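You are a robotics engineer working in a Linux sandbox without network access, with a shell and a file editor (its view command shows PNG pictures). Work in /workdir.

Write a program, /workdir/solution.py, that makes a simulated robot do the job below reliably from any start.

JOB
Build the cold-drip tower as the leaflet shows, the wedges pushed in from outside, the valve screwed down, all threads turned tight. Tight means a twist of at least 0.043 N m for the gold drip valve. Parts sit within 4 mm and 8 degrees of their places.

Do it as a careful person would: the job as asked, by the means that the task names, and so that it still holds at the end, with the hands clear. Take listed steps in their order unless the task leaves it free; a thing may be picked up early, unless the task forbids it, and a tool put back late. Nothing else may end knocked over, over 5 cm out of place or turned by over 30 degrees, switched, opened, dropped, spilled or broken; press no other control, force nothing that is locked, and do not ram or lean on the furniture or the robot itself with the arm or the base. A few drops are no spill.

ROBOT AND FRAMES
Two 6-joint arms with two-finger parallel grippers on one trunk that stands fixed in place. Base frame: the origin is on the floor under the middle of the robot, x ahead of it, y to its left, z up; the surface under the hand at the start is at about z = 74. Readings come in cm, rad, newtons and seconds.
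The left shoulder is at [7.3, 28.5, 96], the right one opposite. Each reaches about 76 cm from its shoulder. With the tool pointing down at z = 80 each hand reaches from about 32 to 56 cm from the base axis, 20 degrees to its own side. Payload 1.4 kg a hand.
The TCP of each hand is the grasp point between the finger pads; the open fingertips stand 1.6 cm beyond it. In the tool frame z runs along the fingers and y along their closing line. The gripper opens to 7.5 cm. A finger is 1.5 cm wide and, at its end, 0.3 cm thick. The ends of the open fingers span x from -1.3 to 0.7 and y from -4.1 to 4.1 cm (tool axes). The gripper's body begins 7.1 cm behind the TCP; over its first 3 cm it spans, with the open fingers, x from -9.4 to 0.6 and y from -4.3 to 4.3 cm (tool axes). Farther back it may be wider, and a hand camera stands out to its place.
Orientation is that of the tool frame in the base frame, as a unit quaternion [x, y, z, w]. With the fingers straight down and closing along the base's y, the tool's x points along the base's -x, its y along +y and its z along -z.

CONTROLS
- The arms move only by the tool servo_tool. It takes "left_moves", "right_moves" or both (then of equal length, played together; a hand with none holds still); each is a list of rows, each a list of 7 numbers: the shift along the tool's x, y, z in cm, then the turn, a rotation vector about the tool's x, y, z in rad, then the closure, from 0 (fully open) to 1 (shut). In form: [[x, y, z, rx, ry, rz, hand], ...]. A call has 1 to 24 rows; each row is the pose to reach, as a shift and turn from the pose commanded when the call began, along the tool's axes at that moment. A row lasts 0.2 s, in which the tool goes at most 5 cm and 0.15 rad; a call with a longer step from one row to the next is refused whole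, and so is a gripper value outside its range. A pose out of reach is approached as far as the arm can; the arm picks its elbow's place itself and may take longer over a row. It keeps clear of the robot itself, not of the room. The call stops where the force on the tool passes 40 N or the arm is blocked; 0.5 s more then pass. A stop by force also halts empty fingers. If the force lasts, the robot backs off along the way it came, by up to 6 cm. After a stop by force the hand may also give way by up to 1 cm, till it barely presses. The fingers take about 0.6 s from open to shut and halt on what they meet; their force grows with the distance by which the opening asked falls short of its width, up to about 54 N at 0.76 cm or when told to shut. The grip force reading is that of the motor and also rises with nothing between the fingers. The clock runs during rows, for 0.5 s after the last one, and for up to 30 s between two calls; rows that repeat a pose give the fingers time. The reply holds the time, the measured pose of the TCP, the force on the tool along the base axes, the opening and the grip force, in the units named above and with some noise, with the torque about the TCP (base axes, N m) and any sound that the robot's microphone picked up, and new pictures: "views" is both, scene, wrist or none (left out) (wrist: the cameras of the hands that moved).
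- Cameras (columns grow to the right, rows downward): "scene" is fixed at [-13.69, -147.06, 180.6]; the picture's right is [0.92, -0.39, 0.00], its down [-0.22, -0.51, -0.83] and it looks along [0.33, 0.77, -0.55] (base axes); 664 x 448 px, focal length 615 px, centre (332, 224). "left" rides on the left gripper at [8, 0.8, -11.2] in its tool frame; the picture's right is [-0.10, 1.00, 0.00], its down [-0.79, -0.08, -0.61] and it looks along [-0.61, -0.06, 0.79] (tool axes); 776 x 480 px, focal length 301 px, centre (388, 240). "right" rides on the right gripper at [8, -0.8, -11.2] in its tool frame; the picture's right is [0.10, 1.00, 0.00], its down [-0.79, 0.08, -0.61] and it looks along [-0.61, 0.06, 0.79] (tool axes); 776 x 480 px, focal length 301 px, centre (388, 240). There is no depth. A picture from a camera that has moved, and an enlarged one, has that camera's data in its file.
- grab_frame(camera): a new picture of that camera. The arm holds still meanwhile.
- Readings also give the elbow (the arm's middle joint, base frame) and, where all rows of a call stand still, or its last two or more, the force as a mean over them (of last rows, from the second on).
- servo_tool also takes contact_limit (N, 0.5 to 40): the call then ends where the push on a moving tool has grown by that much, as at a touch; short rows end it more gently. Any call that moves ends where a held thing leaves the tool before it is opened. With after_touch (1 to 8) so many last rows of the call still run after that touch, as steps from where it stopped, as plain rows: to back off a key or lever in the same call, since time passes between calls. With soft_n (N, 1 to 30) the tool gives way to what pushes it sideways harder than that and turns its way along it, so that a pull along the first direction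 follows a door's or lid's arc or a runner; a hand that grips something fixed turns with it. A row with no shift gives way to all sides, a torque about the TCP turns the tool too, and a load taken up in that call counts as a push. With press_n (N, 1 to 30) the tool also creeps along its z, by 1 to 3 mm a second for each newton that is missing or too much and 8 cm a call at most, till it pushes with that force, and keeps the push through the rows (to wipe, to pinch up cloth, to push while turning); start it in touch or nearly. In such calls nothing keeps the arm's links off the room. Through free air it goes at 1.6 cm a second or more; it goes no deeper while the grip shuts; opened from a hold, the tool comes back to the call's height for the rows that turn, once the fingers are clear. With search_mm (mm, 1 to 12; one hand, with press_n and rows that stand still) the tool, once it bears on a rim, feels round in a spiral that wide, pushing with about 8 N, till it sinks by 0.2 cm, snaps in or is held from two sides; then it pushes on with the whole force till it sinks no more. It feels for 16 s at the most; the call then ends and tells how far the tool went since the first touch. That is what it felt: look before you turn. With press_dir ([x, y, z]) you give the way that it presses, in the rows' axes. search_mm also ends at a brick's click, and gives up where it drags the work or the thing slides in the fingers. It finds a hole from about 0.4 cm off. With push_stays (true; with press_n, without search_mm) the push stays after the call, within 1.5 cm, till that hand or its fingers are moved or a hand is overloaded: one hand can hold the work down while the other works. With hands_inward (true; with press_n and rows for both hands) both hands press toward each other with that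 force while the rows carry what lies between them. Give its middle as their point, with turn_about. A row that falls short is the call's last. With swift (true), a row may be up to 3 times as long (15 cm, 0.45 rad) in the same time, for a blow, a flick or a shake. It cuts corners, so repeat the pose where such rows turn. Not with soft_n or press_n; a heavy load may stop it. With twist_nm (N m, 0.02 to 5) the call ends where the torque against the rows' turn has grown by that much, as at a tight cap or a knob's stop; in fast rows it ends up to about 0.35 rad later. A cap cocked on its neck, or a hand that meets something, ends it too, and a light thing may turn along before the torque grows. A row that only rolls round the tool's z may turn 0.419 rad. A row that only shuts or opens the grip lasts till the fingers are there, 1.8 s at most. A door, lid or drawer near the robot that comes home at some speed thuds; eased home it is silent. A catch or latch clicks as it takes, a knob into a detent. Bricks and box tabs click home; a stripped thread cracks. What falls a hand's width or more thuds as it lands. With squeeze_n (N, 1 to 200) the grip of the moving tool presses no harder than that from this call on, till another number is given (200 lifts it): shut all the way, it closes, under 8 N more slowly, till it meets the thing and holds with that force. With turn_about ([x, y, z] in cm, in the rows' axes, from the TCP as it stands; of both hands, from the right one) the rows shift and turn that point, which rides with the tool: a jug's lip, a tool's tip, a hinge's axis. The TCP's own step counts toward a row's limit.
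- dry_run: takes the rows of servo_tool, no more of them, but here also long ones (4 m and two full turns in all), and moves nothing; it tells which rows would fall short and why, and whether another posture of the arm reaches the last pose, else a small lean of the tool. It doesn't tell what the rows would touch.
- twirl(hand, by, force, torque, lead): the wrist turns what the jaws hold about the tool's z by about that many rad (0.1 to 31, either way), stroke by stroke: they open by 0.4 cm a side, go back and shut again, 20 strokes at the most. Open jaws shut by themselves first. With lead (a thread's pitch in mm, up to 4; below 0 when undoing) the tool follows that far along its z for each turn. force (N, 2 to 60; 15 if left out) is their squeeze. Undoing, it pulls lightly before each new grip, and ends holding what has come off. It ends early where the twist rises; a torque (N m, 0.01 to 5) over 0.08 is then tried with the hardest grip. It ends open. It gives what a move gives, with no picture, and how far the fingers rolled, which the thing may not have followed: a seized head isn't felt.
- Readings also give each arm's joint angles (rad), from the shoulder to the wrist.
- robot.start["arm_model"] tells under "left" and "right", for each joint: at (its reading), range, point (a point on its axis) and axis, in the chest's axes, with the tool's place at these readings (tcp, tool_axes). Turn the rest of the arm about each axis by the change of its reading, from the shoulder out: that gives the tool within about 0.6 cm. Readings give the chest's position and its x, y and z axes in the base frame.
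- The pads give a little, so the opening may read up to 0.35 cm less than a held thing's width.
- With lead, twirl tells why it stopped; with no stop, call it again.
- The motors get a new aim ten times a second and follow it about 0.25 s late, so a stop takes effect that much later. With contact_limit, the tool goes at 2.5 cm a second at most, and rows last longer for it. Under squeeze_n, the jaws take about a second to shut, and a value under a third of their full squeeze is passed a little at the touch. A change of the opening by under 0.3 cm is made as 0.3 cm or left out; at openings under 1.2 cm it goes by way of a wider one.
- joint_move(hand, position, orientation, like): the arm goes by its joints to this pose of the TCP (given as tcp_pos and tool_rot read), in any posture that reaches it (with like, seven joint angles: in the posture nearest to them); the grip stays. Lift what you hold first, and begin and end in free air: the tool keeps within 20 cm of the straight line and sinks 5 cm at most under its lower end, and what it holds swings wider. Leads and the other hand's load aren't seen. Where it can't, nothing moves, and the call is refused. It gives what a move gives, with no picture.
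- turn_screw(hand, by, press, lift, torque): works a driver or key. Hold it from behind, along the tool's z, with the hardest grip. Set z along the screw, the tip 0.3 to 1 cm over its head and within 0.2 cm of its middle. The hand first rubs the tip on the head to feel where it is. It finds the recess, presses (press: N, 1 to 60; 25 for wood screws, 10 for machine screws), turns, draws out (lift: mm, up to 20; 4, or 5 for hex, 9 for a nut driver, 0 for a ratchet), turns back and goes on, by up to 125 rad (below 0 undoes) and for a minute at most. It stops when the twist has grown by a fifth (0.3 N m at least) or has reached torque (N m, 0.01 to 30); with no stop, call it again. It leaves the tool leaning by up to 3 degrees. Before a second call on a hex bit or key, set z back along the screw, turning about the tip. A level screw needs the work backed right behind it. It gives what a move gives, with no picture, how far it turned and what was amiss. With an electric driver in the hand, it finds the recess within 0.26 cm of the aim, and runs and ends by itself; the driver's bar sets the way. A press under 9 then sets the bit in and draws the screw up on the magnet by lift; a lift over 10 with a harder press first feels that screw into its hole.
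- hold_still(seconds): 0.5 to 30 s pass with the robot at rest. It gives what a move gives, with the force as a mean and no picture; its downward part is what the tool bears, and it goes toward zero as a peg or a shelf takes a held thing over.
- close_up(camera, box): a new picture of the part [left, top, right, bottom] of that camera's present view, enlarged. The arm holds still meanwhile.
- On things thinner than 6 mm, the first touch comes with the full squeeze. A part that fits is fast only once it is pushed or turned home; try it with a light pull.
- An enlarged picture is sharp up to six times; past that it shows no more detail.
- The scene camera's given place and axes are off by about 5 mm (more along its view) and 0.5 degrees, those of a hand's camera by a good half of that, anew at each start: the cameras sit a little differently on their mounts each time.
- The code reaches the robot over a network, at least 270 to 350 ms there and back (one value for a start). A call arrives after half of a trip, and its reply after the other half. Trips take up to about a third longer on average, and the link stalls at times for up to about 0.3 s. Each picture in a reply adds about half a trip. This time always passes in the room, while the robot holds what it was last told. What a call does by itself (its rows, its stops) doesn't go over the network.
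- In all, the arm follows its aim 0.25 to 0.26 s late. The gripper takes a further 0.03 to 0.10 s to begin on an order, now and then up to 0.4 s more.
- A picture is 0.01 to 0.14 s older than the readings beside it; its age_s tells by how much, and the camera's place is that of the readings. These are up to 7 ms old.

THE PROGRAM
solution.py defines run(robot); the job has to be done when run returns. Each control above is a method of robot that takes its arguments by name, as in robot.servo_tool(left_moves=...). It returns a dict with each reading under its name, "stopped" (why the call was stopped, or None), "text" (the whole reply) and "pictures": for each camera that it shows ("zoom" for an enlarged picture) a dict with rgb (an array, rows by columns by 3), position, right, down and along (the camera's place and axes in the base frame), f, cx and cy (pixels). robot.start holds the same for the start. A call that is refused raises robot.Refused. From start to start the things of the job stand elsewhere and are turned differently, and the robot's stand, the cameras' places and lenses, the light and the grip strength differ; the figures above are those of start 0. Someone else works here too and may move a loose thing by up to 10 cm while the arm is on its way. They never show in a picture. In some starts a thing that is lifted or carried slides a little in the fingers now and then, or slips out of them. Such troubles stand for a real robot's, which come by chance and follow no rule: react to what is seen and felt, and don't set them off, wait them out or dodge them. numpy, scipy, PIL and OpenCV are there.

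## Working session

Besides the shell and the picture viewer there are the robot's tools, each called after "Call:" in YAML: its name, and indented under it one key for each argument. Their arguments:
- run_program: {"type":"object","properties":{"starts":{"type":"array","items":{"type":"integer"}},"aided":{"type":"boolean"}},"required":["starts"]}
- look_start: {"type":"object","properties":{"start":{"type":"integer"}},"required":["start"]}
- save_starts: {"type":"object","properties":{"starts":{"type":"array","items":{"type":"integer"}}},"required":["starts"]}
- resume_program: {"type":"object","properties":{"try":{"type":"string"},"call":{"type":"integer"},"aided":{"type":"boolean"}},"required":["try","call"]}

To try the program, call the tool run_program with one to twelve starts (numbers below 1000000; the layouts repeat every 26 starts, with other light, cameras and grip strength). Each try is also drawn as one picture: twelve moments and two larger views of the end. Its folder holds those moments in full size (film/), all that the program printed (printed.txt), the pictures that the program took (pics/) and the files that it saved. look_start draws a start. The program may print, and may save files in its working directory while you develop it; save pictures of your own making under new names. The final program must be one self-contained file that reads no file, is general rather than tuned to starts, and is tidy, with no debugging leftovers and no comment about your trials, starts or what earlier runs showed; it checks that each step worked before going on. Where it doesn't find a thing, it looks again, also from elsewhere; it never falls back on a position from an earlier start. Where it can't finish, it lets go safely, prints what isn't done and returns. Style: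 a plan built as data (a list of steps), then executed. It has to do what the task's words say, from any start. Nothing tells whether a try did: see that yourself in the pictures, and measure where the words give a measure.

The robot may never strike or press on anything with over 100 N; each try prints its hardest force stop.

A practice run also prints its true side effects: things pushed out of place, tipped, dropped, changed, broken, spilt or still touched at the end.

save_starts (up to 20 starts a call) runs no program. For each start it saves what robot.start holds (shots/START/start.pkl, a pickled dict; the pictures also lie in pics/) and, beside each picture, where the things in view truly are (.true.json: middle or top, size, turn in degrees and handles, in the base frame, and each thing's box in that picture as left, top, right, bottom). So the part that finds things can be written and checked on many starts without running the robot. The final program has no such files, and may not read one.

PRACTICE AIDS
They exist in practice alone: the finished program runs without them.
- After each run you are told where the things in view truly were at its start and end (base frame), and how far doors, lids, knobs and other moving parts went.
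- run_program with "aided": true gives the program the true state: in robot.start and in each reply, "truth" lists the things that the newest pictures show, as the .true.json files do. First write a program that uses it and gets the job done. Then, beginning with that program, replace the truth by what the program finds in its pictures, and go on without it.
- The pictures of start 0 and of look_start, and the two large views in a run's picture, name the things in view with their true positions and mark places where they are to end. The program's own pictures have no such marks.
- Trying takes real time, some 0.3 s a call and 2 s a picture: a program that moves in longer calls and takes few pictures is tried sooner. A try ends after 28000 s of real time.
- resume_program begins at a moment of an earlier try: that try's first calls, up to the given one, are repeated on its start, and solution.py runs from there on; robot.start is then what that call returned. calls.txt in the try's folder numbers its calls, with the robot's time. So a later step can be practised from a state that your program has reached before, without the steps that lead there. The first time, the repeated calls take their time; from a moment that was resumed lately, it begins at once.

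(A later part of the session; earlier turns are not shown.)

```bash
cd /workdir && cat src/55_world.py src/60_hands.py
```

```text
# ---------------------------------------------------------------- watching the table

def camera_pose(picture):
    axes = np.array([picture['right'], picture['down'], picture['along']]).T
    return pose(picture['position'], Rotation.from_matrix(axes).as_matrix())


class Camera(Node):
    def __init__(self, name, picture, belief, parent, local, covariance):
        super().__init__(belief, parent, local, covariance)
        self.name = name
        self.lens = {'rgb': np.zeros_like(picture['rgb']), **{key: picture[key] for key in ('f', 'cx', 'cy')}}


class Thing(Node):
    SLOT_PLAY = np.diag([1.0, 1.5, 0.2, 0.3, 1.3, 1.0]) ** 2
    SLOT_HOLD = np.diag(np.array([0.25, 0.15, 0.04, 0.007, 1.0, 0.06]) ** -2)

    def __init__(self, belief, kind, where, covariance):
        super().__init__(belief, None, where, covariance)
        self.kind, self.shape, self.slot = kind, SHAPES[kind], None
        self.first_ray, self.credit, self.certain = None, 0.0, kind == 'leaflet'

    def loosen(self, covariance):
        """Adds doubt; an upright that stands in its slot can do little else than lean along the tower."""
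        axes = np.kron(np.eye(2), self.pose[:3, :3])
        super().loosen(covariance if self.slot is None else covariance[4, 4] * axes @ self.SLOT_PLAY @ axes.T)

    def jostle(self):
        """Allows for a part's being brushed by the next; an upright then falls back to how it rests in its slot."""
        self.loosen(doubt(0.015, 0.0015))
        if self.slot is not None:
            slope = np.eye(len(self.belief.covariance))[self.part]
            self.belief.update(slope, self.SLOT_HOLD, self.SLOT_HOLD @ difference(self.slot, self.local))

    def witness(self, view, support):
        """Notes a fit; a thing is certain once it has fitted well and has been seen from two sides."""
        self.credit = max(self.credit, support)
        self.certain = self.certain or self.shows_anew(view) and self.credit > (0.42 if self.shape.clear else 0.7)

    def shows_anew(self, view):
        """Whether a view could make the thing certain, by showing it from another side than it was found from."""
        return not self.certain and unit(self.middle - view.camera[:3, 3]) @ self.first_ray < 0.97

    @property
    def middle(self):
        return carry(self.pose, self.shape.middle)

    @property
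    def corners(self):
        return carry(self.pose, self.shape.corners)

    def surroundings(self, gap=1.5):
        return carry(self.pose, self.shape.corners + gap * np.sign(self.shape.corners - self.shape.middle))


class World:
    """The robot and the things around it, as far as they are known."""

    def __init__(self, robot):
        self.robot, self.belief, self.things, self.placed = robot, Belief(), [], {}
        self.random = np.random.default_rng(0)
        self.arms = self.left, self.right = [Arm(self, side, robot.start) for side in ('left', 'right')]
        self.last_seen, self.site, self.area, picture = {}, None, None, robot.start['pictures']['scene']
        self.scene = Camera('scene', picture, self.belief, None, camera_pose(picture), doubt(0.7, 0.008))

    def call(self, control, **arguments):
        reply = getattr(self.robot, control)(**arguments)
        for arm in self.arms if 'left_joint angles' in reply else ():
            arm.read(reply)
        return reply

    def other(self, arm):
        return self.left if arm is self.right else self.right

    def all(self, kind):
        return [thing for thing in self.things if thing.kind == kind]

    def poses(self):
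        return {name: thing.pose for name, thing in self.placed.items()}

    def forget(self, thing):
        self.things.remove(thing)
        self.last_seen[thing.kind] = thing.middle

    def missing(self):
        """The kinds of which not all are known for certain."""
        return [kind for kind in KINDS if sum(thing.certain for thing in self.all(kind)) < KINDS[kind].count]

    def within(self, points, beyond=0.0):
        """Whether points lie over the part of the table that things were seen on."""
        return (np.abs(points[..., :2] - self.area.mean(0)) < np.ptp(self.area, axis=0) / 2 + beyond).all((-1, -2))

    def strays(self, where):
        """Whether a pose lies too far to the side of the known things to be on their table."""
        return len(self.things) > 10 and abs(where[1, 3] - np.median([thing.middle[1] for thing in self.things])) > 70

    def view(self, camera, picture):
        """A view with the robot's own parts marked as standing in the way."""
        for arm in self.arms:
            if arm.camera is camera:
                arm.read_picture(picture)
        view = View(picture, camera.pose)
        view.source = camera
        for arm in self.arms:
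            if arm.camera is camera:
                pieces = [[*FINGER_BACK[:2], *FINGER_PAD[:3], (-2.6, 0, -1.125)],
                          [*FINGER_BACK[1:], (0.65, 0, -7), (-9.9, 0, -5.1), (-9.9, 2.3, -7), (-2.6, 0, -1.125)]]
                for half in [half for piece in pieces for half in np.split(both_fingers(piece, arm.opening), 2)]:
                    view.cover(carry(arm.pose, half), view.mask)
                view.cover(carry(arm.pose, list(itertools.product((-9.6, 0.9), (-5.2, 5.2), (-5.9, -14)))), view.mask)
                view.mask = cv2.dilate(view.mask, np.ones((5 + 2 * int(view.focal / 300),) * 2, np.uint8))
            else:
                centres, radii = arm.balls(arm.joints)
                view.balls = np.vstack([view.balls, np.column_stack([centres[0], np.maximum(radii, 0.3) + 0.1])])
        return view

    def picture(self, camera, points=None, most=4.0):
        """A new view, enlarged on these points."""
        whole = View(camera.lens, camera.pose)
        pixels = np.clip(whole.project(points)[0] if points is not None else [(0, 0), whole.size], 0, whole.size)
        share = np.clip(((pixels.max(0) - pixels.min(0) + 16) / whole.size).max(), 1 / most, 1)
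        if share > 0.85:
            return self.view(camera, self.call('grab_frame', camera=camera.name)['pictures'][camera.name])
        corner = np.clip((pixels.max(0) + pixels.min(0) - share * whole.size) / 2, 0, (1 - share) * whole.size)
        return self.close_up(camera, [*corner, *(corner + share * whole.size)])

    def close_up(self, camera, part):
        return self.view(camera, self.call('close_up', camera=camera.name, box=[int(value) for value in part])['pictures']['zoom'])

    def fit(self, view, shape, where, covariance, ignored=None):
        """Fits a shape whose pose, as the view's camera sees it, has this covariance."""
        view.camera = view.source.pose
        view.solids = [(thing.shape, thing.pose) for thing in self.things if thing is not ignored] + [(DECK, np.eye(4))]
        ray = unit(carry(where, shape.middle) - view.camera[:3, 3])
        slopes = np.array([np.hstack([np.eye(3), -skew(offset)]) for offset in shape.corners @ where[:3, :3].T])
        slopes = (np.eye(3) - np.outer(ray, ray)) @ slopes
        reach = 2.2 * np.sqrt(np.trace(slopes @ covariance @ slopes.swapaxes(1, 2), axis1=1, axis2=2).mean())
        prior = np.linalg.inv(covariance + 1e-8 * np.eye(6))
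        if reach < 0.7:
            return fit_pose(view, shape, where, prior, reach / 2), prior
        span = 0 if shape.round and lean_of(where) < 0.5 else min(int(np.sqrt(covariance[5, 5]) * shape.radius * 4), 6)
        return search(view, shape, where, prior, min(reach, 8.0), np.arange(-span, span + 1) * 0.45 / shape.radius), prior

    def observe(self, view, thing, leeway, least):
        """Corrects the belief by a thing's edges if they have the least support; tells that support, or None if it is out of sight."""
        where = thing.pose
        slope = thing.slope(where[:3, 3]) - view.source.slope(where[:3, 3])
        expected = slope @ self.belief.covariance @ slope.T
        moved = leeway ** 2 * doubt(0.12, 0.012, pivot=thing.middle - where[:3, 3])
        fit, prior = self.fit(view, thing.shape, where, expected + moved, thing)
        if fit.length < (2 if fit.share > 0.1 else 6):
            return None
        if fit.support < least:
            return fit.support
        pull = (fit.information + prior) @ difference(fit.pose, where)
        tight = expected @ np.linalg.inv(np.eye(6) + fit.information @ expected)
        if pull @ (np.linalg.inv(fit.information + prior) - tight) @ pull > 20:
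            seen_from_aside = isinstance(thing.parent, Tool) and thing.parent is not view.source.parent
            thing.loosen(moved / (9 if seen_from_aside else 1))
            if seen_from_aside:
                thing.parent.unsettle(0.004 * leeway)
            elif isinstance(thing.parent, Thing):
                thing.parent.loosen(leeway ** 2 * doubt(0.12, 1e-3, rise=1e-3, yaw=0.012))
        self.belief.update(slope, fit.information, pull)
        if fit.share > 0.4:
            thing.witness(view, fit.support)
        return fit.support

    def follow(self, view, thing, leeways=(1, 3, 7), lenience=0.0):
        """Observes a thing with more and more leeway for its having moved; a fit farther off has to be clearly better.

        Tells whether it was seen, or None if it is out of sight."""
        least = 0.4 if thing.shape.clear or thing.kind == 'basket' else 0.5
        needed = least - lenience
        for leeway in leeways:
            support = self.observe(view, thing, leeway, needed)
            if support is None or support >= needed:
                return None if support is None else True
            needed = max(needed, least + 0.06, support + 0.16)
        return False

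    def evidence(self, view, thing):
        """How much of a thing's outline a view shows where it should be, or -1 if it shows too little of that place."""
        slope = thing.slope(thing.pose[:3, 3]) - view.source.slope(thing.pose[:3, 3])
        fit = self.fit(view, thing.shape, thing.pose, slope @ self.belief.covariance @ slope.T + doubt(0.25, 0.005, yaw=0.03), thing)[0]
        return fit.support if fit.share > 0.3 else -1.0

    def misread(self, view, thing):
        """Whether a loose thing fits a view clearly better if it points another way."""
        first, *others = (self.fit(view, thing.shape, start, resting_doubt(thing.kind, start, 0.2, 0.05), thing)[0]
                          for start in readings(thing.kind, thing.pose))
        return any(fit.support > first.support + 0.1 and fit.support * fit.length > 1.1 * first.support * first.length for fit in others)

    def landmarks(self, view, most=8, besides=()):
        """Corrects the belief by the solid things that show best in a view; tells whether most were where they should be."""
        def shown(thing):
            pixels, depth = view.project(carry(thing.pose, thing.shape.points[::8]))
            return view.shows(pixels).sum() / depth.mean() * (3 if thing.kind == 'base' else 1)

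        plain = [thing for thing in self.things if not thing.shape.clear and thing.kind != 'leaflet' and thing not in besides]
        seen = [self.follow(view, thing, (1,)) for thing in sorted(filter(shown, plain), key=shown, reverse=True)[:most]]
        return seen.count(False) <= max(seen.count(True), 1)

    def find_fingers(self, arm):
        """Calibrates a hand camera's mount by the outline of the fingers."""
        lines = [pair for line in (FINGER_BACK[:3], FINGER_PAD) for pair in zip(line, line[1:])] + [(FINGER_BACK[0], FINGER_PAD[0])]
        shape = Shape([box(-1, 1, 1, -1, 1)], lines=both_fingers(lines, arm.opening), clear=True)
        view = self.picture(arm.camera, carry(arm.pose, list(itertools.product((0.65,), (-6, 6), (2.5, -4)))))
        view.mask[:], view.balls, where = 0, view.balls[:0], arm.pose
        prior = np.linalg.inv(arm.tool.doubt_from(arm.camera, where[:3, 3]))
        fit = search(view, shape, where, prior, 1.2)
        if fit.support > 0.6:
            slope = arm.tool.slope(where[:3, 3]) - arm.camera.slope(where[:3, 3])
            self.belief.update(slope, fit.information, (fit.information + prior) @ difference(fit.pose, where))
        return fit.support > 0.6

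    def explained(self, view):
        """A mask of what the robot and the known things cover in a view."""
        taken = view.mask.copy()
        for thing in self.things:
            for piece in thing.shape.pieces:
                view.cover(carry(thing.pose, piece), taken)
        pixels, depths = view.project(view.balls[:, :3])
        for pixel, depth, radius in zip(pixels, depths, view.balls[:, 3]):
            if depth > 2 * radius:
                cv2.circle(taken, np.clip(pixel, -2e4, 2e4).astype(int).tolist(), int(radius * view.focal / depth), 1, -1)
        return cv2.dilate(taken, np.ones((3, 3), np.uint8))

    def try_kind(self, view, kind, where, shift):
        """Fits a kind of thing near a resting pose; tells the fit and how much speaks for it, 0 if it is not there."""
        shape, slope = SHAPES[kind], view.source.slope(where[:3, 3])
        covariance = np.diag(np.diag(slope @ self.belief.covariance @ slope.T) * (0, 0, 1, 1, 1, 0))
        fit = self.fit(view, shape, where, covariance + resting_doubt(kind, where, shift, shift / shape.radius))[0]
        inside, around = likeness(view, kind, fit.pose, np.zeros((1, 3)), self.explained(view))
        plausible = inside[0] > (0.2 if shape.clear else 0.38) and around[0] > (0.75 if kind == 'wedge' and fit.support < 0.67 else 0.45)
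        plausible = (plausible or shape.radius > 7 and fit.support > 0.72) and fit.share > 0.45
        if KINDS[kind].stuff == 'white':
            middle = sampled(view, 'white', carry(fit.pose, WHITE_MIDDLES[kind] * Z), view.mask, 0)
            plausible = plausible and (middle > 0.5) == (kind == 'spreader')
        plausible = plausible and fit.support > LEAST_SUPPORT.get(kind, 0.55) and self.vacant(kind, fit.pose)
        return fit, (fit.support - 0.4) * fit.length * plausible

    def guesses(self, view, kind):
        if kind == 'upright':
            return [resting(kind, *carry(rack.pose, side * RACK_PITCH / 2 * X)[:2], yaw_of(rack.pose))
                    for rack in self.all('rack') for side in (-1, 1)]
        return sightings(view, kind, self.explained(view))

    def scan(self, view, kinds):
        """Looks for missing things in a view and confirms each by a close picture."""
        for kind in [kind for kind in kinds if kind in self.missing()]:
            shape = SHAPES[kind]
            view.camera, view.solids = view.source.pose, []
            for guess in self.guesses(view, kind):
                if kind in self.missing() and self.vacant(kind, guess) and not self.strays(guess):
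                    fit = self.try_kind(view, kind, guess, 0.5)[0]
                    if fit.support > LEAST_SUPPORT.get(kind, 0.55) - 0.15 and fit.share > 0.25:
                        around = carry(fit.pose, shape.corners + 1.5 * np.sign(shape.corners - shape.middle))
                        self.confirm(self.picture(view.source, around, 6.0), kind, fit.pose)

    def vacant(self, kind, where):
        """Whether no known thing fills the place."""
        inner = carry(where, SHAPES[kind].hull)
        return all((thing.shape.distance(carry(inverse(thing.pose), inner)) < -0.3).mean() < 0.15 and
                   np.linalg.norm(thing.middle - carry(where, SHAPES[kind].middle)) > (0.5 if 'rest' in (kind, thing.kind) else 2.5)
                   for thing in self.things)

    def confirm(self, view, kind, where):
        """Takes a sighting in, as the kind of thing that fits the view best."""
        pixel = view.project(carry(where, SHAPES[kind].middle))[0]
        options = []
        for rival in next((group for group in LOOK_ALIKE if kind in group), [kind]):
            spot = view.on_level(pixel, carry(resting(rival, 0, 0, 0), SHAPES[rival].middle)[2])
            for start in readings(rival, resting(rival, *spot[:2], yaw_of(where))):
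                options.append((rival, *self.try_kind(view, rival, start, 0.3 if rival == kind else 0.6)))
        kind, fit, merit = max(options, key=lambda option: option[2])
        if merit > 0 and kind in self.missing():
            usual = resting(kind, *carry(fit.pose, SHAPES[kind].middle)[:2], yaw_of(fit.pose))
            thing = Thing(self.belief, kind, usual, resting_doubt(kind, usual, 4.0))
            slope = thing.slope(usual[:3, 3]) - view.source.slope(usual[:3, 3])
            self.belief.update(slope, fit.information, fit.information @ difference(fit.pose, usual))
            thing.first_ray, thing.credit = unit(thing.middle - view.camera[:3, 3]), fit.support
            self.things.append(thing)

    def second_looks(self, view):
        """Looks closely at the uncertain things that a view shows from a new side, and drops those that others make needless."""
        for thing in self.things:
            if thing.shows_anew(view) and view.shows(view.project(thing.corners)[0]).mean() > 0.45:
                self.follow(self.picture(view.source, thing.surroundings(), 6.0), thing, (1, 2))
        self.things = [thing for thing in self.things if not self.strays(thing.pose)]
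        self.things = [thing for thing in self.things if thing.certain or thing.kind in self.missing()]

    def search_with(self, camera):
        """Scans all that a camera sees: the whole picture, then, for small things, its parts."""
        whole = self.picture(camera)
        self.landmarks(whole)
        self.second_looks(whole)
        self.scan(whole, KINDS)
        for corner in itertools.product((0, 0.32, 0.64), repeat=2):
            small = [kind for kind in self.missing() if SHAPES[kind].radius < 7]
            pixels = (corner + np.mgrid[0:0.36:6j, 0:0.36:6j].reshape(2, -1).T) * (whole.size - 1)
            spots = whole.on_level(pixels, TABLE)[:, :2]
            useful = ((spots > TABLE_LOW) & (spots < TABLE_HIGH)).all(1) & whole.shows(pixels, 0)
            if small and useful.mean() > 0.2:
                self.scan(self.close_up(camera, [*pixels[0], *pixels[-1]]), small)


# ---------------------------------------------------------------- moving about

def space_for(arm, without=(), opening=None):
    """The room as it is now, for an arm with what it holds."""
    world = arm.world
    things = {thing: thing.pose for thing in world.things if thing is not arm.held and thing not in without}
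    return Space(arm, things, opening, load_of(arm), world.other(arm))


def travel(arm, joints):
    if np.isnan(joints).any():
        raise Trouble(f'the {arm.side} arm cannot reach there')
    try:
        way = space_for(arm).route(joints, 0.08)
    except Blocked:
        back_away(arm, least=7)
        arm.snags.append(arm.tool.outer @ chain(joints)[0, 6])
        way = space_for(arm).route(joints, 0.025)
    for via in way:
        if np.abs(via - arm.joints).max() > 0.03:
            arm.swing_to(via)


def apart(arm, joints, other, other_joints):
    """The least distance between two arms over rows of their joint angles."""
    (centres, radii), (other_centres, other_radii) = arm.balls(joints), other.balls(other_joints)
    return (cdist(np.vstack(centres), np.vstack(other_centres)) - np.tile(radii, len(centres))[:, None]
            - np.tile(other_radii, len(other_centres))).min()


def park(arm):
    travel(arm, np.array([arm.outward * 1.1, -0.3, 0.45, -0.45, 0, 0]))


def make_room(arm, postures):
    """Parks the other arm if it is near an arm's way to some postures."""
    other, postures = arm.world.other(arm), np.nan_to_num(np.reshape(postures, (-1, 6)))
    if apart(other, other.joints, arm, np.vstack([np.linspace(arm.joints, postures[0], 4)[1:], postures])) < 12:
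        park(other)


LOOKOUTS = ((32, 46, 96, 5, 6), (36, 34, 96, 20, 38), (32, 10, 96, -70, 22), (24, 40, 96, 5, -10), (44, 58, 102, 35, 30),
            (30, 30, 98, -95, 5), (44, 14, 98, -20, 22))


def lookout(arm, x, y, z, heading, tilt):
    """A high posture from which the hand's camera sees a part of the arm's side of the table."""
    return arm.solve(pose((x, y * arm.outward, z), tool_axes(heading * arm.outward * DEG, tilt * DEG)))


def search_from_lookouts(world, least=0):
    """Takes each arm's camera to its lookouts, to the least number of them or until all things are known."""
    for arm in world.arms:
        park(arm)
    if world.missing():
        world.search_with(world.scene)
    for number, spot in enumerate(LOOKOUTS):
        for arm in world.arms:
            joints = lookout(arm, *spot)
            if number < least or world.missing():
                make_room(arm, joints)
                if space_for(arm).clearance(joints)[0] > 2.5:
                    travel(arm, joints)
                    world.search_with(arm.camera)


def look_again(world, kind, attempt):
    """Looks for a lost thing: first from where the cameras are, then from the lookouts."""
    if attempt:
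        return search_from_lookouts(world)
    spot = world.last_seen.get(kind, np.zeros(3))
    for camera in sorted([arm.camera for arm in world.arms], key=lambda eye: np.linalg.norm(eye.pose[:3, 3] - spot))[:1] + [world.scene]:
        if kind in world.missing():
            world.search_with(camera)


def find_lost(world):
    """Looks for whatever has left its place, so that nothing is set down on it."""
    for kind, attempt in itertools.product(list(world.last_seen), range(2)):
        if len(world.all(kind)) < KINDS[kind].count:
            look_again(world, kind, attempt)


def assume_rest(world):
    """A rest that does not show is taken to lie square under the raised shelves."""
    raised = [thing for thing in world.things if thing.kind.endswith('shelf') and thing.pose[2, 3] > TABLE + 0.4]
    if raised:
        where = resting('rest', *np.mean([shelf.middle[:2] for shelf in raised], axis=0), yaw_of(raised[0].pose) + np.pi / 2)
        world.things.append(Thing(world.belief, 'rest', where, resting_doubt('rest', where, 2.0)))
        world.things[-1].certain = True


def survey(world):
    """Finds all things and calibrates the arms on them."""
    for arm in world.arms:
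        arm.resync()
        world.find_fingers(arm)
    world.scan(world.picture(world.scene), ['leaflet', 'rack', 'upright'])
    search_from_lookouts(world, least=2)
    if not world.all('rest'):
        assume_rest(world)
    found = [carry(thing.pose, thing.shape.hull)[:, :2] for thing in world.things if thing.certain and thing.kind != 'leaflet']
    if len(found) < 8:
        raise Trouble('too few of the parts are to be seen')
    world.area = np.percentile(np.vstack(found), (0, 100), axis=0)
```

```bash
cd /workdir && cat src/75_jobs.py src/80_fasteners.py src/40_belief.py exp/h.py tmp/q26.py
```

```text
# ---------------------------------------------------------------- the steps

def loose_parts(world, kind):
    """The parts of a kind that are not in their places; looks for them if none is known."""
    for attempt in range(3):
        parts = [thing for thing in world.all(kind) if thing not in world.placed.values()]
        if parts:
            return [thing for thing in parts if thing.certain] or [max(parts, key=lambda thing: thing.credit)]
        look_again(world, kind, attempt)
    raise Trouble(f'the {kind} is not to be seen')


def stopovers(world, thing):
    """Free seats for a thing on the part of the table that things were seen on, the handiest first."""
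    things = obstacles(world, thing)
    spots = sorted(itertools.product(range(28, 62, 3), range(-54, 55, 3)),
                   key=lambda spot: np.hypot(spot[0] - 36, abs(spot[1]) - 15) + 25 * (spot[0] % 2 or spot[1] % 2))
    yaws = np.arange(0, 360 / KINDS[thing.kind].turns, 30) * DEG if KINDS[thing.kind].turns else [0.0]
    seats = (on_table(thing.kind, x, y, yaw) for x, y in spots for yaw in yaws)
    return (seat for seat in seats if world.within(carry(seat.local, thing.shape.corners), -1.0)
            and room_at(thing.shape, seat.local, things) > 2.5)


def plan_move(world, thing, seat):
    """The best first move toward a seat, and where it leads: to that seat, or to a stopover for a new grasp."""
    things = obstacles(world, thing)
    taking = [taking_costs(arm, thing, thing.pose, things) for arm in world.arms]
    giving = [giving_costs(arm, seat, world.poses(), things) for arm in world.arms]
    move = best_move(world.arms, thing.kind, taking, giving)
    best, least = (move.cost, move, seat), np.min(taking) + np.min(giving) + STOPOVER_COST
    for stopover in itertools.islice(stopovers(world, thing), 80 * (thing.kind != 'upright')):
        if best[0] < least + 2 or least > 3 * TOO_COSTLY:
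            break
        there = [taking_costs(arm, thing, stopover.local, things) for arm in world.arms]
        move = best_move(world.arms, thing.kind, taking, there)
        cost = move.cost + best_move(world.arms, thing.kind, there, giving).cost + STOPOVER_COST
        best = min(best, (cost, move, stopover), key=lambda option: option[0])
    return best


def put_down(arm):
    """Sets what an arm holds on a free spot of the table."""
    world, thing = arm.world, arm.held
    hold, things = arm.hold._replace(tool=inverse(thing.local)), obstacles(world, thing)
    seats = list(itertools.islice(stopovers(world, thing), 0, 200, 1 if thing.shape.round else 3))
    tips = [carry(seat.local @ hold.tool, both_fingers(FINGER_PAD, arm.opening))[:, 2].min() for seat in seats]
    seats = [seat._replace(local=shifted(seat.local, max(TABLE + 0.2 - tip, 0) * Z)) for seat, tip in zip(seats, tips)]
    costs = [giving_costs(arm, seat, {}, things, [hold]).min() + 0.02 * rank for rank, seat in enumerate(seats)]
    if not seats:
        raise Trouble(f'there is no room for the {thing.kind} on the table')
    place(arm, seats[np.argmin(costs)])


def fetch(world, seat):
    """Picks up a part for a seat; tells the arm, and the seat or the stopover to which it is to bring the part."""
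    thing, (cost, move, goal) = min(((thing, plan_move(world, thing, seat)) for thing in loose_parts(world, seat.kind)),
                                    key=lambda option: option[1][0])
    if cost > OUT_OF_REACH and draw_in(world, thing, obstacles(world, thing)):
        cost, move, goal = plan_move(world, thing, seat)
    if cost > 3 * TOO_COSTLY:
        raise Trouble(f'no hand can bring the {seat.kind} to its place')
    pick(thing, move)
    return move.arm, goal


def bring(world, seat):
    """Brings a part of the seat's kind into the seat."""
    for _ in range(4):
        arm, goal = next(((arm, seat) for arm in world.arms if arm.held), None) or fetch(world, seat)
        try:
            place(arm, goal)
            if goal is seat:
                return
        except Awkward:
            put_down(arm)
    raise Trouble(f'the {seat.kind} cannot be taken in a way that suits its place')


def fit_part(world, name):
    bring(world, SEATS[name])


def put_aside(world, thing, giving):
    """Moves a part to a free spot away from the tower's site, from which it can later go on to its seat."""
    things, tower = obstacles(world, thing), {Standin('base', SHAPES['base']): world.site}
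    draw_in(world, thing, things)
    taking, options = [taking_costs(arm, thing, thing.pose, things) for arm in world.arms], []
    seats = (seat for seat in stopovers(world, thing) if room_at(thing.shape, seat.local, tower) >= 6)
    for seat in itertools.islice(seats, 100):
        there = [taking_costs(arm, thing, seat.local, things) for arm in world.arms]
        move, nearness = best_move(world.arms, thing.kind, taking, there), 20 / np.linalg.norm((seat.local - world.site)[:2, 3])
        options.append((move.cost + move_cost(world.arms, thing.kind, there, giving) + nearness ** 2, move, seat))
    if not options:
        raise Trouble(f'there is no room for the {thing.kind} on the table')
    _, move, seat = min(options, key=lambda option: option[0])
    if move.cost > 3 * TOO_COSTLY:
        raise Trouble(f'no hand can put the {thing.kind} aside')
    pick(thing, move)
    place(move.arm, seat)


def gather(world):
    """Draws in the parts that lie too far out, or too close to the robot, to be taken."""
    for thing in list(world.things):
        draw_in(world, thing, {}, TOO_COSTLY / 2)


def choose_site(world):
    """Settles where the hands can best build the tower; that may be where the base is."""
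    base, = loose_parts(world, 'base')
    loose = obstacles(world, base)
    clearing = clearing_costs(world, loose)
    least, world.site = rehearse(world, base.pose, loose, clearing).cost - STOPOVER_COST, base.pose
    for count, site in enumerate(itertools.islice(sites(world, loose), 50)):
        if count > 15 and least < 33:
            break
        cost = rehearse(world, site, loose, clearing, least).cost
        if cost < least:
            least, world.site = cost, site


def set_base(world):
    """Clears the site and puts the base there."""
    for arm in world.arms:
        if arm.held and arm.held.kind != 'base':
            put_down(arm)
    base, = loose_parts(world, 'base')
    loose = obstacles(world, base)
    rehearsal = rehearse(world, world.site, loose, clearing_costs(world, loose))
    for thing in rehearsal.aside:
        put_aside(world, thing, rehearsal.giving[thing.kind])
    if np.linalg.norm(difference(world.site, base.pose)[:2]) > 0.5 or abs(wrap(yaw_of(world.site) - yaw_of(base.pose), np.pi)) > 0.05:
        bring(world, on_table('base', *world.site[:2, 3], yaw_of(world.site)))
    world.placed['base'], = loose_parts(world, 'base')


# ---------------------------------------------------------------- the wedges and the valve

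KNOB_SQUEEZE, KNOB_PUSH = 20, 10
PITCH, TIGHT = 0.1, 0.043


def press_wedge(world, name):
    """Squeezes a wedge home between one finger on its head and the other behind the upright."""
    wedge, seat = world.placed[name], SEATS[name]
    costs = np.array([clamping_costs(arm, seat_pose(seat, world.poses()), obstacles(world, wedge)) for arm in world.arms])
    side, number = np.unravel_index(costs.argmin(), costs.shape)
    arm, clamp = world.arms[side], CLAMPS[number]
    seating = Seating(arm, wedge, seat)
    out = max(seating.out(), 0)
    opening = min(clamp.width + 2 * out + 1.4, FULL_OPENING)
    reach_for(arm, wedge, clamp._replace(tool=shifted(clamp.tool, out * X)), opening)
    arm.grip(0.0, 40)
    wedge.local = wedge.local @ pose(np.clip(out + clamp.width - arm.opening, 0, out) * X)
    wedge.loosen(doubt(0.2, 0.03))
    arm.grip(opening)
    back_away(arm)
    seating.check(0.0)
    if seating.out() > 0.15:
        raise Trouble('the wedge is not home')


def see_to_wedge(world, name):
    """Looks whether a wedge is still home, and presses it back if it has worked loose."""
    wedge = world.placed[name]
    seating = Seating(min(world.arms, key=lambda arm: np.linalg.norm(arm.nominal_shoulder[:3, 3] - wedge.middle)), wedge, SEATS[name])
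    wedge.loosen(doubt(0.1, 0.02))
    if not seating.look_from_aside() or seating.out() > 0.15:
        press_wedge(world, name)


def screw_down(world):
    """Turns the valve, stroke by stroke, until it sinks no more and the twist has grown.

    The hand pushes down as it turns, so that the glass holds in its shelf until the twist is well over what is due."""
    valve, lid = world.placed['valve'], world.placed['lid']
    _, arm, grasp, span = best_stroke(world.arms, valve.pose, obstacles(world, valve, lid))

    def look():
        view = world.picture(arm.camera, np.vstack([lid.surroundings(1.0), carry(valve.pose, 10 * Z)]))
        if not all([world.follow(view, lid, lenience=0.15), world.follow(view, valve)]):
            raise Trouble('the valve is not to be seen')
        return (inverse(lid.pose @ SEATS['valve'].local) @ valve.pose)[2, 3]

    def stroke():
        knob = carry(valve.pose, KNOB * Z)
        close_on(arm, valve, grasp, KNOB_SQUEEZE)
        try:
            arm.bear_down(KNOB_PUSH)
            angle = -arm.circle(knob, -span, free=False)
            twists.append(arm.twist)
        finally:
            arm.bear_down(0.0)
        arm.grip(KNOB_OPENING)
        arm.circle(knob, angle, rise=0.5)
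        world.placed['base'].loosen(doubt(0.1, 1e-3, rise=1e-3, yaw=0.01))
        valve.loosen(doubt(0.05, 0.01))
        look()
        steer(arm, arm.tool, lambda: valve.pose @ grasp.tool, look, tolerances(0.25, 0.15, 0.03, 0.05), 3)
        return angle

    reach_for(arm, valve, grasp, KNOB_OPENING)
    heights, twists, idle = [look()], [], 0
    while idle < 6 and len(twists) * span < 14 * np.pi:
        due = PITCH * stroke() / (2 * np.pi)
        heights.append(look())
        idle = idle + 1 if heights[-2] - heights[-1] < 0.6 * due else 0
        grown = min(twists[-2:]) - np.median(twists[:-idle - 1] or twists)
        if idle and heights[-1] < 0.0 and (grown > 1.3 * TIGHT or idle > 2):
            return back_away(arm)
    raise Trouble('the valve does not run down its thread')


# ---------------------------------------------------------------- what is known, and how well

class Trouble(Exception):
    """Something did not go as planned."""


class Blocked(Trouble):
    """An arm has no clear way, and has not moved."""


class Awkward(Trouble):
    """A part has to be put down and taken anew."""


def doubt(shift, angle, rise=None, yaw=None, pivot=(0, 0, 0)):
    """The covariance of a pose with these deviations, for turns about a pivot that is offset from its origin."""
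    rise, yaw = shift if rise is None else rise, angle if yaw is None else yaw
    lever = np.eye(6)
    lever[:3, 3:] = skew(pivot)
    return lever @ np.diag(np.array([shift, shift, rise, angle, angle, yaw]) ** 2) @ lever.T


class Belief:
    """A Kalman filter over the errors of all nodes; each node owns a slice of the covariance."""

    def __init__(self):
        self.covariance, self.nodes = np.zeros((0, 0)), []

    def add(self, node, covariance):
        part = slice(len(self.covariance), len(self.covariance) + len(covariance))
        self.covariance = np.pad(self.covariance, (0, len(covariance)))
        self.covariance[part, part] = covariance
        self.nodes.append(node)
        return part

    def replace(self, part, slope, noise):
        """The errors of one part become slope times all errors, plus noise."""
        rows = slope @ self.covariance
        self.covariance[part], self.covariance[:, part] = rows, rows.T
        self.covariance[part, part] = rows @ slope.T + noise

    def update(self, slope, information, pull):
        """Takes in a measurement of slope times the errors; pull is its information times its surprise."""
        shared = self.covariance @ slope.T
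        gain = shared @ np.linalg.inv(np.eye(len(pull)) + information @ slope @ shared)
        step = gain @ pull
        self.covariance -= gain @ information @ shared.T
        self.covariance = (self.covariance + self.covariance.T) / 2 + np.diag((0.04 * step) ** 2)
        for node in self.nodes:
            node.correct(step[node.part])


class Node:
    """A frame whose pose in its parent, or in the room, is estimated."""

    def __init__(self, belief, parent, local, covariance):
        self.belief, self.parent, self.local = belief, parent, local
        self.part = belief.add(self, covariance)

    @property
    def outer(self):
        return self.parent.pose if self.parent else np.eye(4)

    @property
    def pose(self):
        return self.outer @ self.local

    def own_slope(self, point):
        slope = np.kron(np.eye(2), self.outer[:3, :3])
        slope[:3, 3:] = skew(self.pose[:3, 3] - point) @ slope[3:, 3:]
        return slope

    def slope(self, point):
        """How this frame is nudged, about a point in the room, by each error of the belief."""
        slope = self.parent.slope(point) if self.parent else np.zeros((6, len(self.belief.covariance)))
        slope[:, self.part] += self.own_slope(point)
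        return slope

    def doubt_from(self, other, point):
        """The covariance of this frame's pose as seen from another, about a point."""
        slope = self.slope(point) - other.slope(point)
        return slope @ self.belief.covariance @ slope.T

    def correct(self, step):
        self.local = nudged(self.local, step)

    def loosen(self, covariance):
        """Adds doubt that is given in the room's axes."""
        axes = np.kron(np.eye(2), self.outer[:3, :3])
        self.belief.covariance[self.part, self.part] += axes.T @ covariance @ axes

    def attach(self, parent):
        """From now on the frame rides with another parent."""
        here = self.pose
        slope = self.slope(here[:3, 3]) - (parent.slope(here[:3, 3]) if parent else 0)
        self.parent = parent
        self.local = inverse(self.outer) @ here
        self.belief.replace(self.part, np.kron(np.eye(2), self.outer[:3, :3]).T @ slope, 0)

    def put(self, parent, where, covariance):
        """Forgets the frame's past and sets it at a pose in the room."""
        self.parent = parent
        self.local = inverse(self.outer) @ where
        self.belief.replace(self.part, np.zeros((6, len(self.belief.covariance))), 0)
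        self.loosen(covariance)


# ---- development harness
import pickle,os,time,glob,io,traceback
class _P(pickle.Pickler):
    def persistent_id(s,o):
        if isinstance(o,type) and globals().get(o.__name__) is o: return ('c',o.__name__)
        if isinstance(o,Shape):
            for k,v in SHAPES.items():
                if v is o: return ('s',k)
        if o is _S.get('robot'): return ('r','')
class _U(pickle.Unpickler):
    def persistent_load(s,p): return globals()[p[1]] if p[0]=='c' else SHAPES[p[1]] if p[0]=='s' else _S.get('robot')
_S={'robot':object(),'n':0,'t':0.0,'truth':{}}
def load_world(f):
    w=_U(open(f,'rb')).load()
    for a in w.arms:
        a.__dict__.pop('friction',None)
        if not hasattr(a,'drag'): a.drag=Arm.DRAG.copy()
        a.push=0.0;a.snags=[]
        t=a.tool
        if len(t.errors)<len(Tool.MEANS):
            k=t.part.stop;C=np.insert(np.insert(w.belief.covariance,[k]*6,0,0),[k]*6,0,1);C[k:k+6,k:k+6]=np.diag(Tool.DEVIATIONS[4]**2);w.belief.covariance=C
            for n in w.belief.nodes: n.part=slice(n.part.start+6*(n.part.start>=k),n.part.stop+6*(n.part.stop>=k))
            t.errors=np.vstack([t.errors,np.zeros(6)]);t.causes=np.vstack([t.causes,np.ones(6)])
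    w.random=np.random.default_rng(0)
    for t in w.things:
        t.__dict__.setdefault('certain',True);t.__dict__.setdefault('credit',1.0);t.__dict__.setdefault('slot',next((SEATS[k].local for k in UPRIGHTS if getattr(w,"placed",{}).get(k) is t),None))
    if getattr(w,'area',None) is None and len(w.things)>8: w.area=np.percentile(np.vstack([carry(t.pose,t.shape.hull)[:,:2] for t in w.things if t.kind!='leaflet']),(0,100),axis=0)
    return w
def note(*a):
    if 'log' in _S: print('%4d %6.1f'%(_S['n'],_S['t']),*[np.round(x,2) if isinstance(x,(np.ndarray,float)) else x for x in a],file=_S['log'],flush=True)
def snapshot(world,tag):
    world.call('hold_still',seconds=0.5);_P(open('w_%04d_%s_%.1f.pkl'%(_S['n'],tag.replace(' ','-'),_S['t']),'wb')).dump(world);note('SNAP',tag,'cpu %.0f'%time.process_time())
def _wrap(owner,name):
    def deco(f):
        old=globals()[name] if owner is None else getattr(owner,name);new=lambda *a,**k:f(old,*a,**k)
        if owner is None: globals()[name]=new
        else: setattr(owner,name,new)
    return deco
@_wrap(World,'call')
def _(old,w,control,**k):
    _S['n']+=1;r=old(w,control,**k);_S['t']=r.get('time',_S['t']);_S['reply']=r if 'left_force' in r else _S.get('reply')
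    if 'obs' in _S and 'left_force' in r: pickle.dump(('call',_S['n'],control,{x:y for x,y in k.items() if 'moves' not in x},{x:y for x,y in r.items() if x not in('pictures','text','truth')},[a.aim for a in w.arms],[a.pose for a in w.arms]),_S['obs'])
    if r.get('stopped') or r.get('sound'): note('!!',control,r.get('stopped'),r.get('sound'))
    if r.get('truth') and r.get('pictures'): _S['T']=r['truth']['things'] if isinstance(r['truth'],dict) and 'things' in r['truth'] else r['truth']
    if 'obs' in _S and r.get('truth') and r.get('pictures'): pickle.dump(('truth',_S['n'],r['truth']),_S['obs'])
    return r
@_wrap(World,'view')
def _(old,w,camera,picture):
    v=old(w,camera,picture);v.n=_S['n']
    if 'obs' in _S: pickle.dump(('view',v.n,camera.name,cv2.imencode('.png',v.mask)[1],v.balls.astype(np.float32)),_S['obs'])
    return v
@_wrap(World,'fit')
def _(old,w,view,shape,where,cov,ignored=None):
    r=old(w,view,shape,where,cov,ignored);_S['fit']=r[0];_S['cov']=cov;return r
@_wrap(World,'observe')
def _(old,w,view,thing,*a,**k):
    b=thing.pose;cam=view.source.pose;sol=[(t.kind,t.pose.astype(np.float32)) for t in w.things if t is not thing];r=old(w,view,thing,*a,**k);f=_S['fit']
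    if 'obs' in _S: pickle.dump(('obs',view.n,thing.kind,None if r is None else bool(r>=a[1]),cam,b,tuple(f),_S['cov'],sol),_S['obs']);_S['obs'].flush()
    return r
@_wrap(Trouble,'__init__')
def _(old,e,*a):
    old(e,*a);note('TROUBLE',*a)
@_wrap(None,'carry_out')
def _(old,w,step):
    def act(*a):
        try: step.action(*a)
        except Trouble: raise
        except Exception: note('ERROR',traceback.format_exc()[-900:]);raise
    note('STEP',step.name);r=old(w,step._replace(action=act))
    w.dev_done=getattr(w,'dev_done',[])+[step.name]*bool(r);snapshot(w,step.name);return r
def run(robot,_run=run,_World=World):
    global PLAN
    _S.update(robot=robot,log=open('log.txt','w'),obs=open('obs.pkl','wb'),t=robot.start['time']);np.set_printoptions(suppress=True,linewidth=200)
    if 'ONLY' in globals(): PLAN=[s for i,s in enumerate(PLAN) if i in ONLY]
    if robot.start['time']>0:
        F=glob.glob(os.getcwd()+'/../*_start%s/w_*.pkl'%os.getcwd().split('_start')[1].split('_')[0]);F=[f for f in F if abs(float(f[:-4].split('_')[-1])-robot.start['time'])<0.3 and ('FROM' not in globals() or FROM in f)]
        f=sorted(F)[-1];w=load_world(f);_S['n']=int(os.path.basename(f)[2:6]);note('RESUME',f)
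        for a in w.arms: a.read(robot.start)
        PLAN=[s for s in PLAN if s.name not in w.dev_done]
        World.__new__=lambda cls,*a:w;World.__init__=lambda *a:None
    try: _run(robot)
    except Exception:
        note(traceback.format_exc());print("EXC")
@_wrap(None,'steer')
def _(old,arm,frame,goal,look,tol,tries,free=True):
    def look2():
        look();e=difference(goal(),frame.pose);r=_S.get('reply') or {}
        note('  steer',arm.side[0],getattr(frame,'kind','tool'),'z%.2f'%(frame.pose[2,3]-74),np.round(e[:3]*10,1),np.round(e[3:]*1000).astype(int),'x%.1f'%np.abs(tol@e).max(),'F',r.get(arm.side+'_force'),'w',arm.opening,_S.pop('seen',''))
    return old(arm,frame,goal,look2,tol,tries,free)
@_wrap(World,'observe')
def _(old,w,view,thing,*a,**k):
    r=old(w,view,thing,*a,**k);_S['seen']=(_S.get('seen','')+' %s:%s%s'%(view.source.name[0],thing.kind[:3],'-' if r is None else '%d%s'%(_S['fit'].support*100,'' if r>=a[1] else '!')))[-70:];return r
@_wrap(None,'pick')
def _(old,thing,move):
    note('PICK',thing.kind,move.arm.side,'cost',move.cost,'tilt %.0f'%(np.arccos(-move.grasp.tool[2,2])/DEG),thing.middle);old(thing,move);note('  held',difference(thing.local,inverse(move.grasp.tool))*[10,10,10,1e3,1e3,1e3],'w',move.arm.opening)
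@_wrap(Seating,'approach')
def _(old,s):
    note('PLACE',s.seat.name);old(s);note('  cams',[c.pose[:3,3].round().tolist() for c in s.cameras])
@_wrap(Seating,'check')
def _(old,s,short):
    try: old(s,short)
    finally: note('  check',np.round(difference(s.goal(0),s.thing.pose)*[10,10,10,1e3,1e3,1e3],1),_S.pop('seen','')[-30:])
@_wrap(Seating,'drop_through')
def _(old,s,gate,*a):
    r=old(s,gate,*a);note('  DROP',s.seat.kind,r,'gate',gate,'out',s.out(),np.round(difference(s.goal(s.out()),s.thing.pose)[:2]*10,1),_S.pop('seen','')[-40:]);return r
@_wrap(Arm,'circle')
def _(old,a,c,angle,*b,**k):
    p=a.pose;angle=old(a,c,angle,*b,**k);r=_S['reply'];w=a.world;e=difference(a.pose,about(c,Z*angle)@p)
    T={t['name'].split()[-1]:(t['yaw'],t['centre'][2]) for t in _S.get('T',[]) if t['name'] in('gold drip valve','tall blue water glass','round walnut lid')}
    note('  circle %.0f'%(angle/DEG),(e[:3]*10).round(1),(e[3:]*1000).round(),'F',r[a.side+'_force'],r[a.side+'_torque'],'w',a.opening,'out %.3f'%((inverse(w.placed['lid'].pose)@w.placed['valve'].pose)[2,3]+5.18),T if angle<0 else '');return angle
@_wrap(None,'drag')
def _(old,thing,arm,tool,shift):
    note('DRAG',thing.kind,arm.side,thing.middle,'tool z',tool[:3,2],'shift',shift);old(thing,arm,tool,shift);note('  dragged to',thing.middle,yaw_of(thing.pose)/DEG)
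@_wrap(World,'search_with')
def _(old,w,camera):
    old(w,camera);note('  searched',camera.name,camera.pose[:3,3].round(),'missing',w.missing(),'unsure',[(t.kind,t.middle[:2].round().tolist()) for t in w.things if not t.certain] if len(w.missing())<7 else '')
"""in-hand refit tests on the first picture after each pick"""
exec(open('/workdir/tmp/ov.py').read().split("if __name__")[0])
import re,collections,time
class W: things=[]
def fit(view,sh,where,cov):
    view.source=type('S',(),{'pose':view.camera});return World.fit(W,view,sh,where,cov)[0]
res=collections.defaultdict(list)
for run in sys.argv[1:]:
    d='/workdir/runs/038_start'+run;V=views_of(d);C={r[1]:r for r in records(d) if r[0]=='call'}
    for l in open(d+'/log.txt'):
        m=re.search(r'PICK (.*) (left|right) cost',l)
        if m: kind,side=m[1],m[2]
        if '   held [' not in l or kind not in('upright','carafe','blue glass','brewing glass','basket'): continue
        n=int(l[:4]);o=V[n]['obs'][0];view=make_view(d,n,V[n],o);sh=SHAPES[kind];tool=C[max(k for k in C if k<n)][6][side=='right'];pad=carry(tool,PAD);s=''
        for up in (0,1.2,3.0):
            where=shifted(o[3],up*Z);narrow=fit(view,sh,where,o[5])
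            F=[fit(view,sh,shifted(where,-sl*Z),doubt(0.25,0.04,rise=0.4,pivot=pad-where[:3,3])) for sl in np.arange(0.7,3.6,0.7)];b=max(F,key=lambda f:f.support)
            s+=' %d>%d(%.1f)'%(narrow.support*100,b.support*100,np.linalg.norm(carry(b.pose@inverse(o[3]),pad)-pad))
        res[kind].append(s)
for k in res: print(k,'|'.join(res[k]))
```

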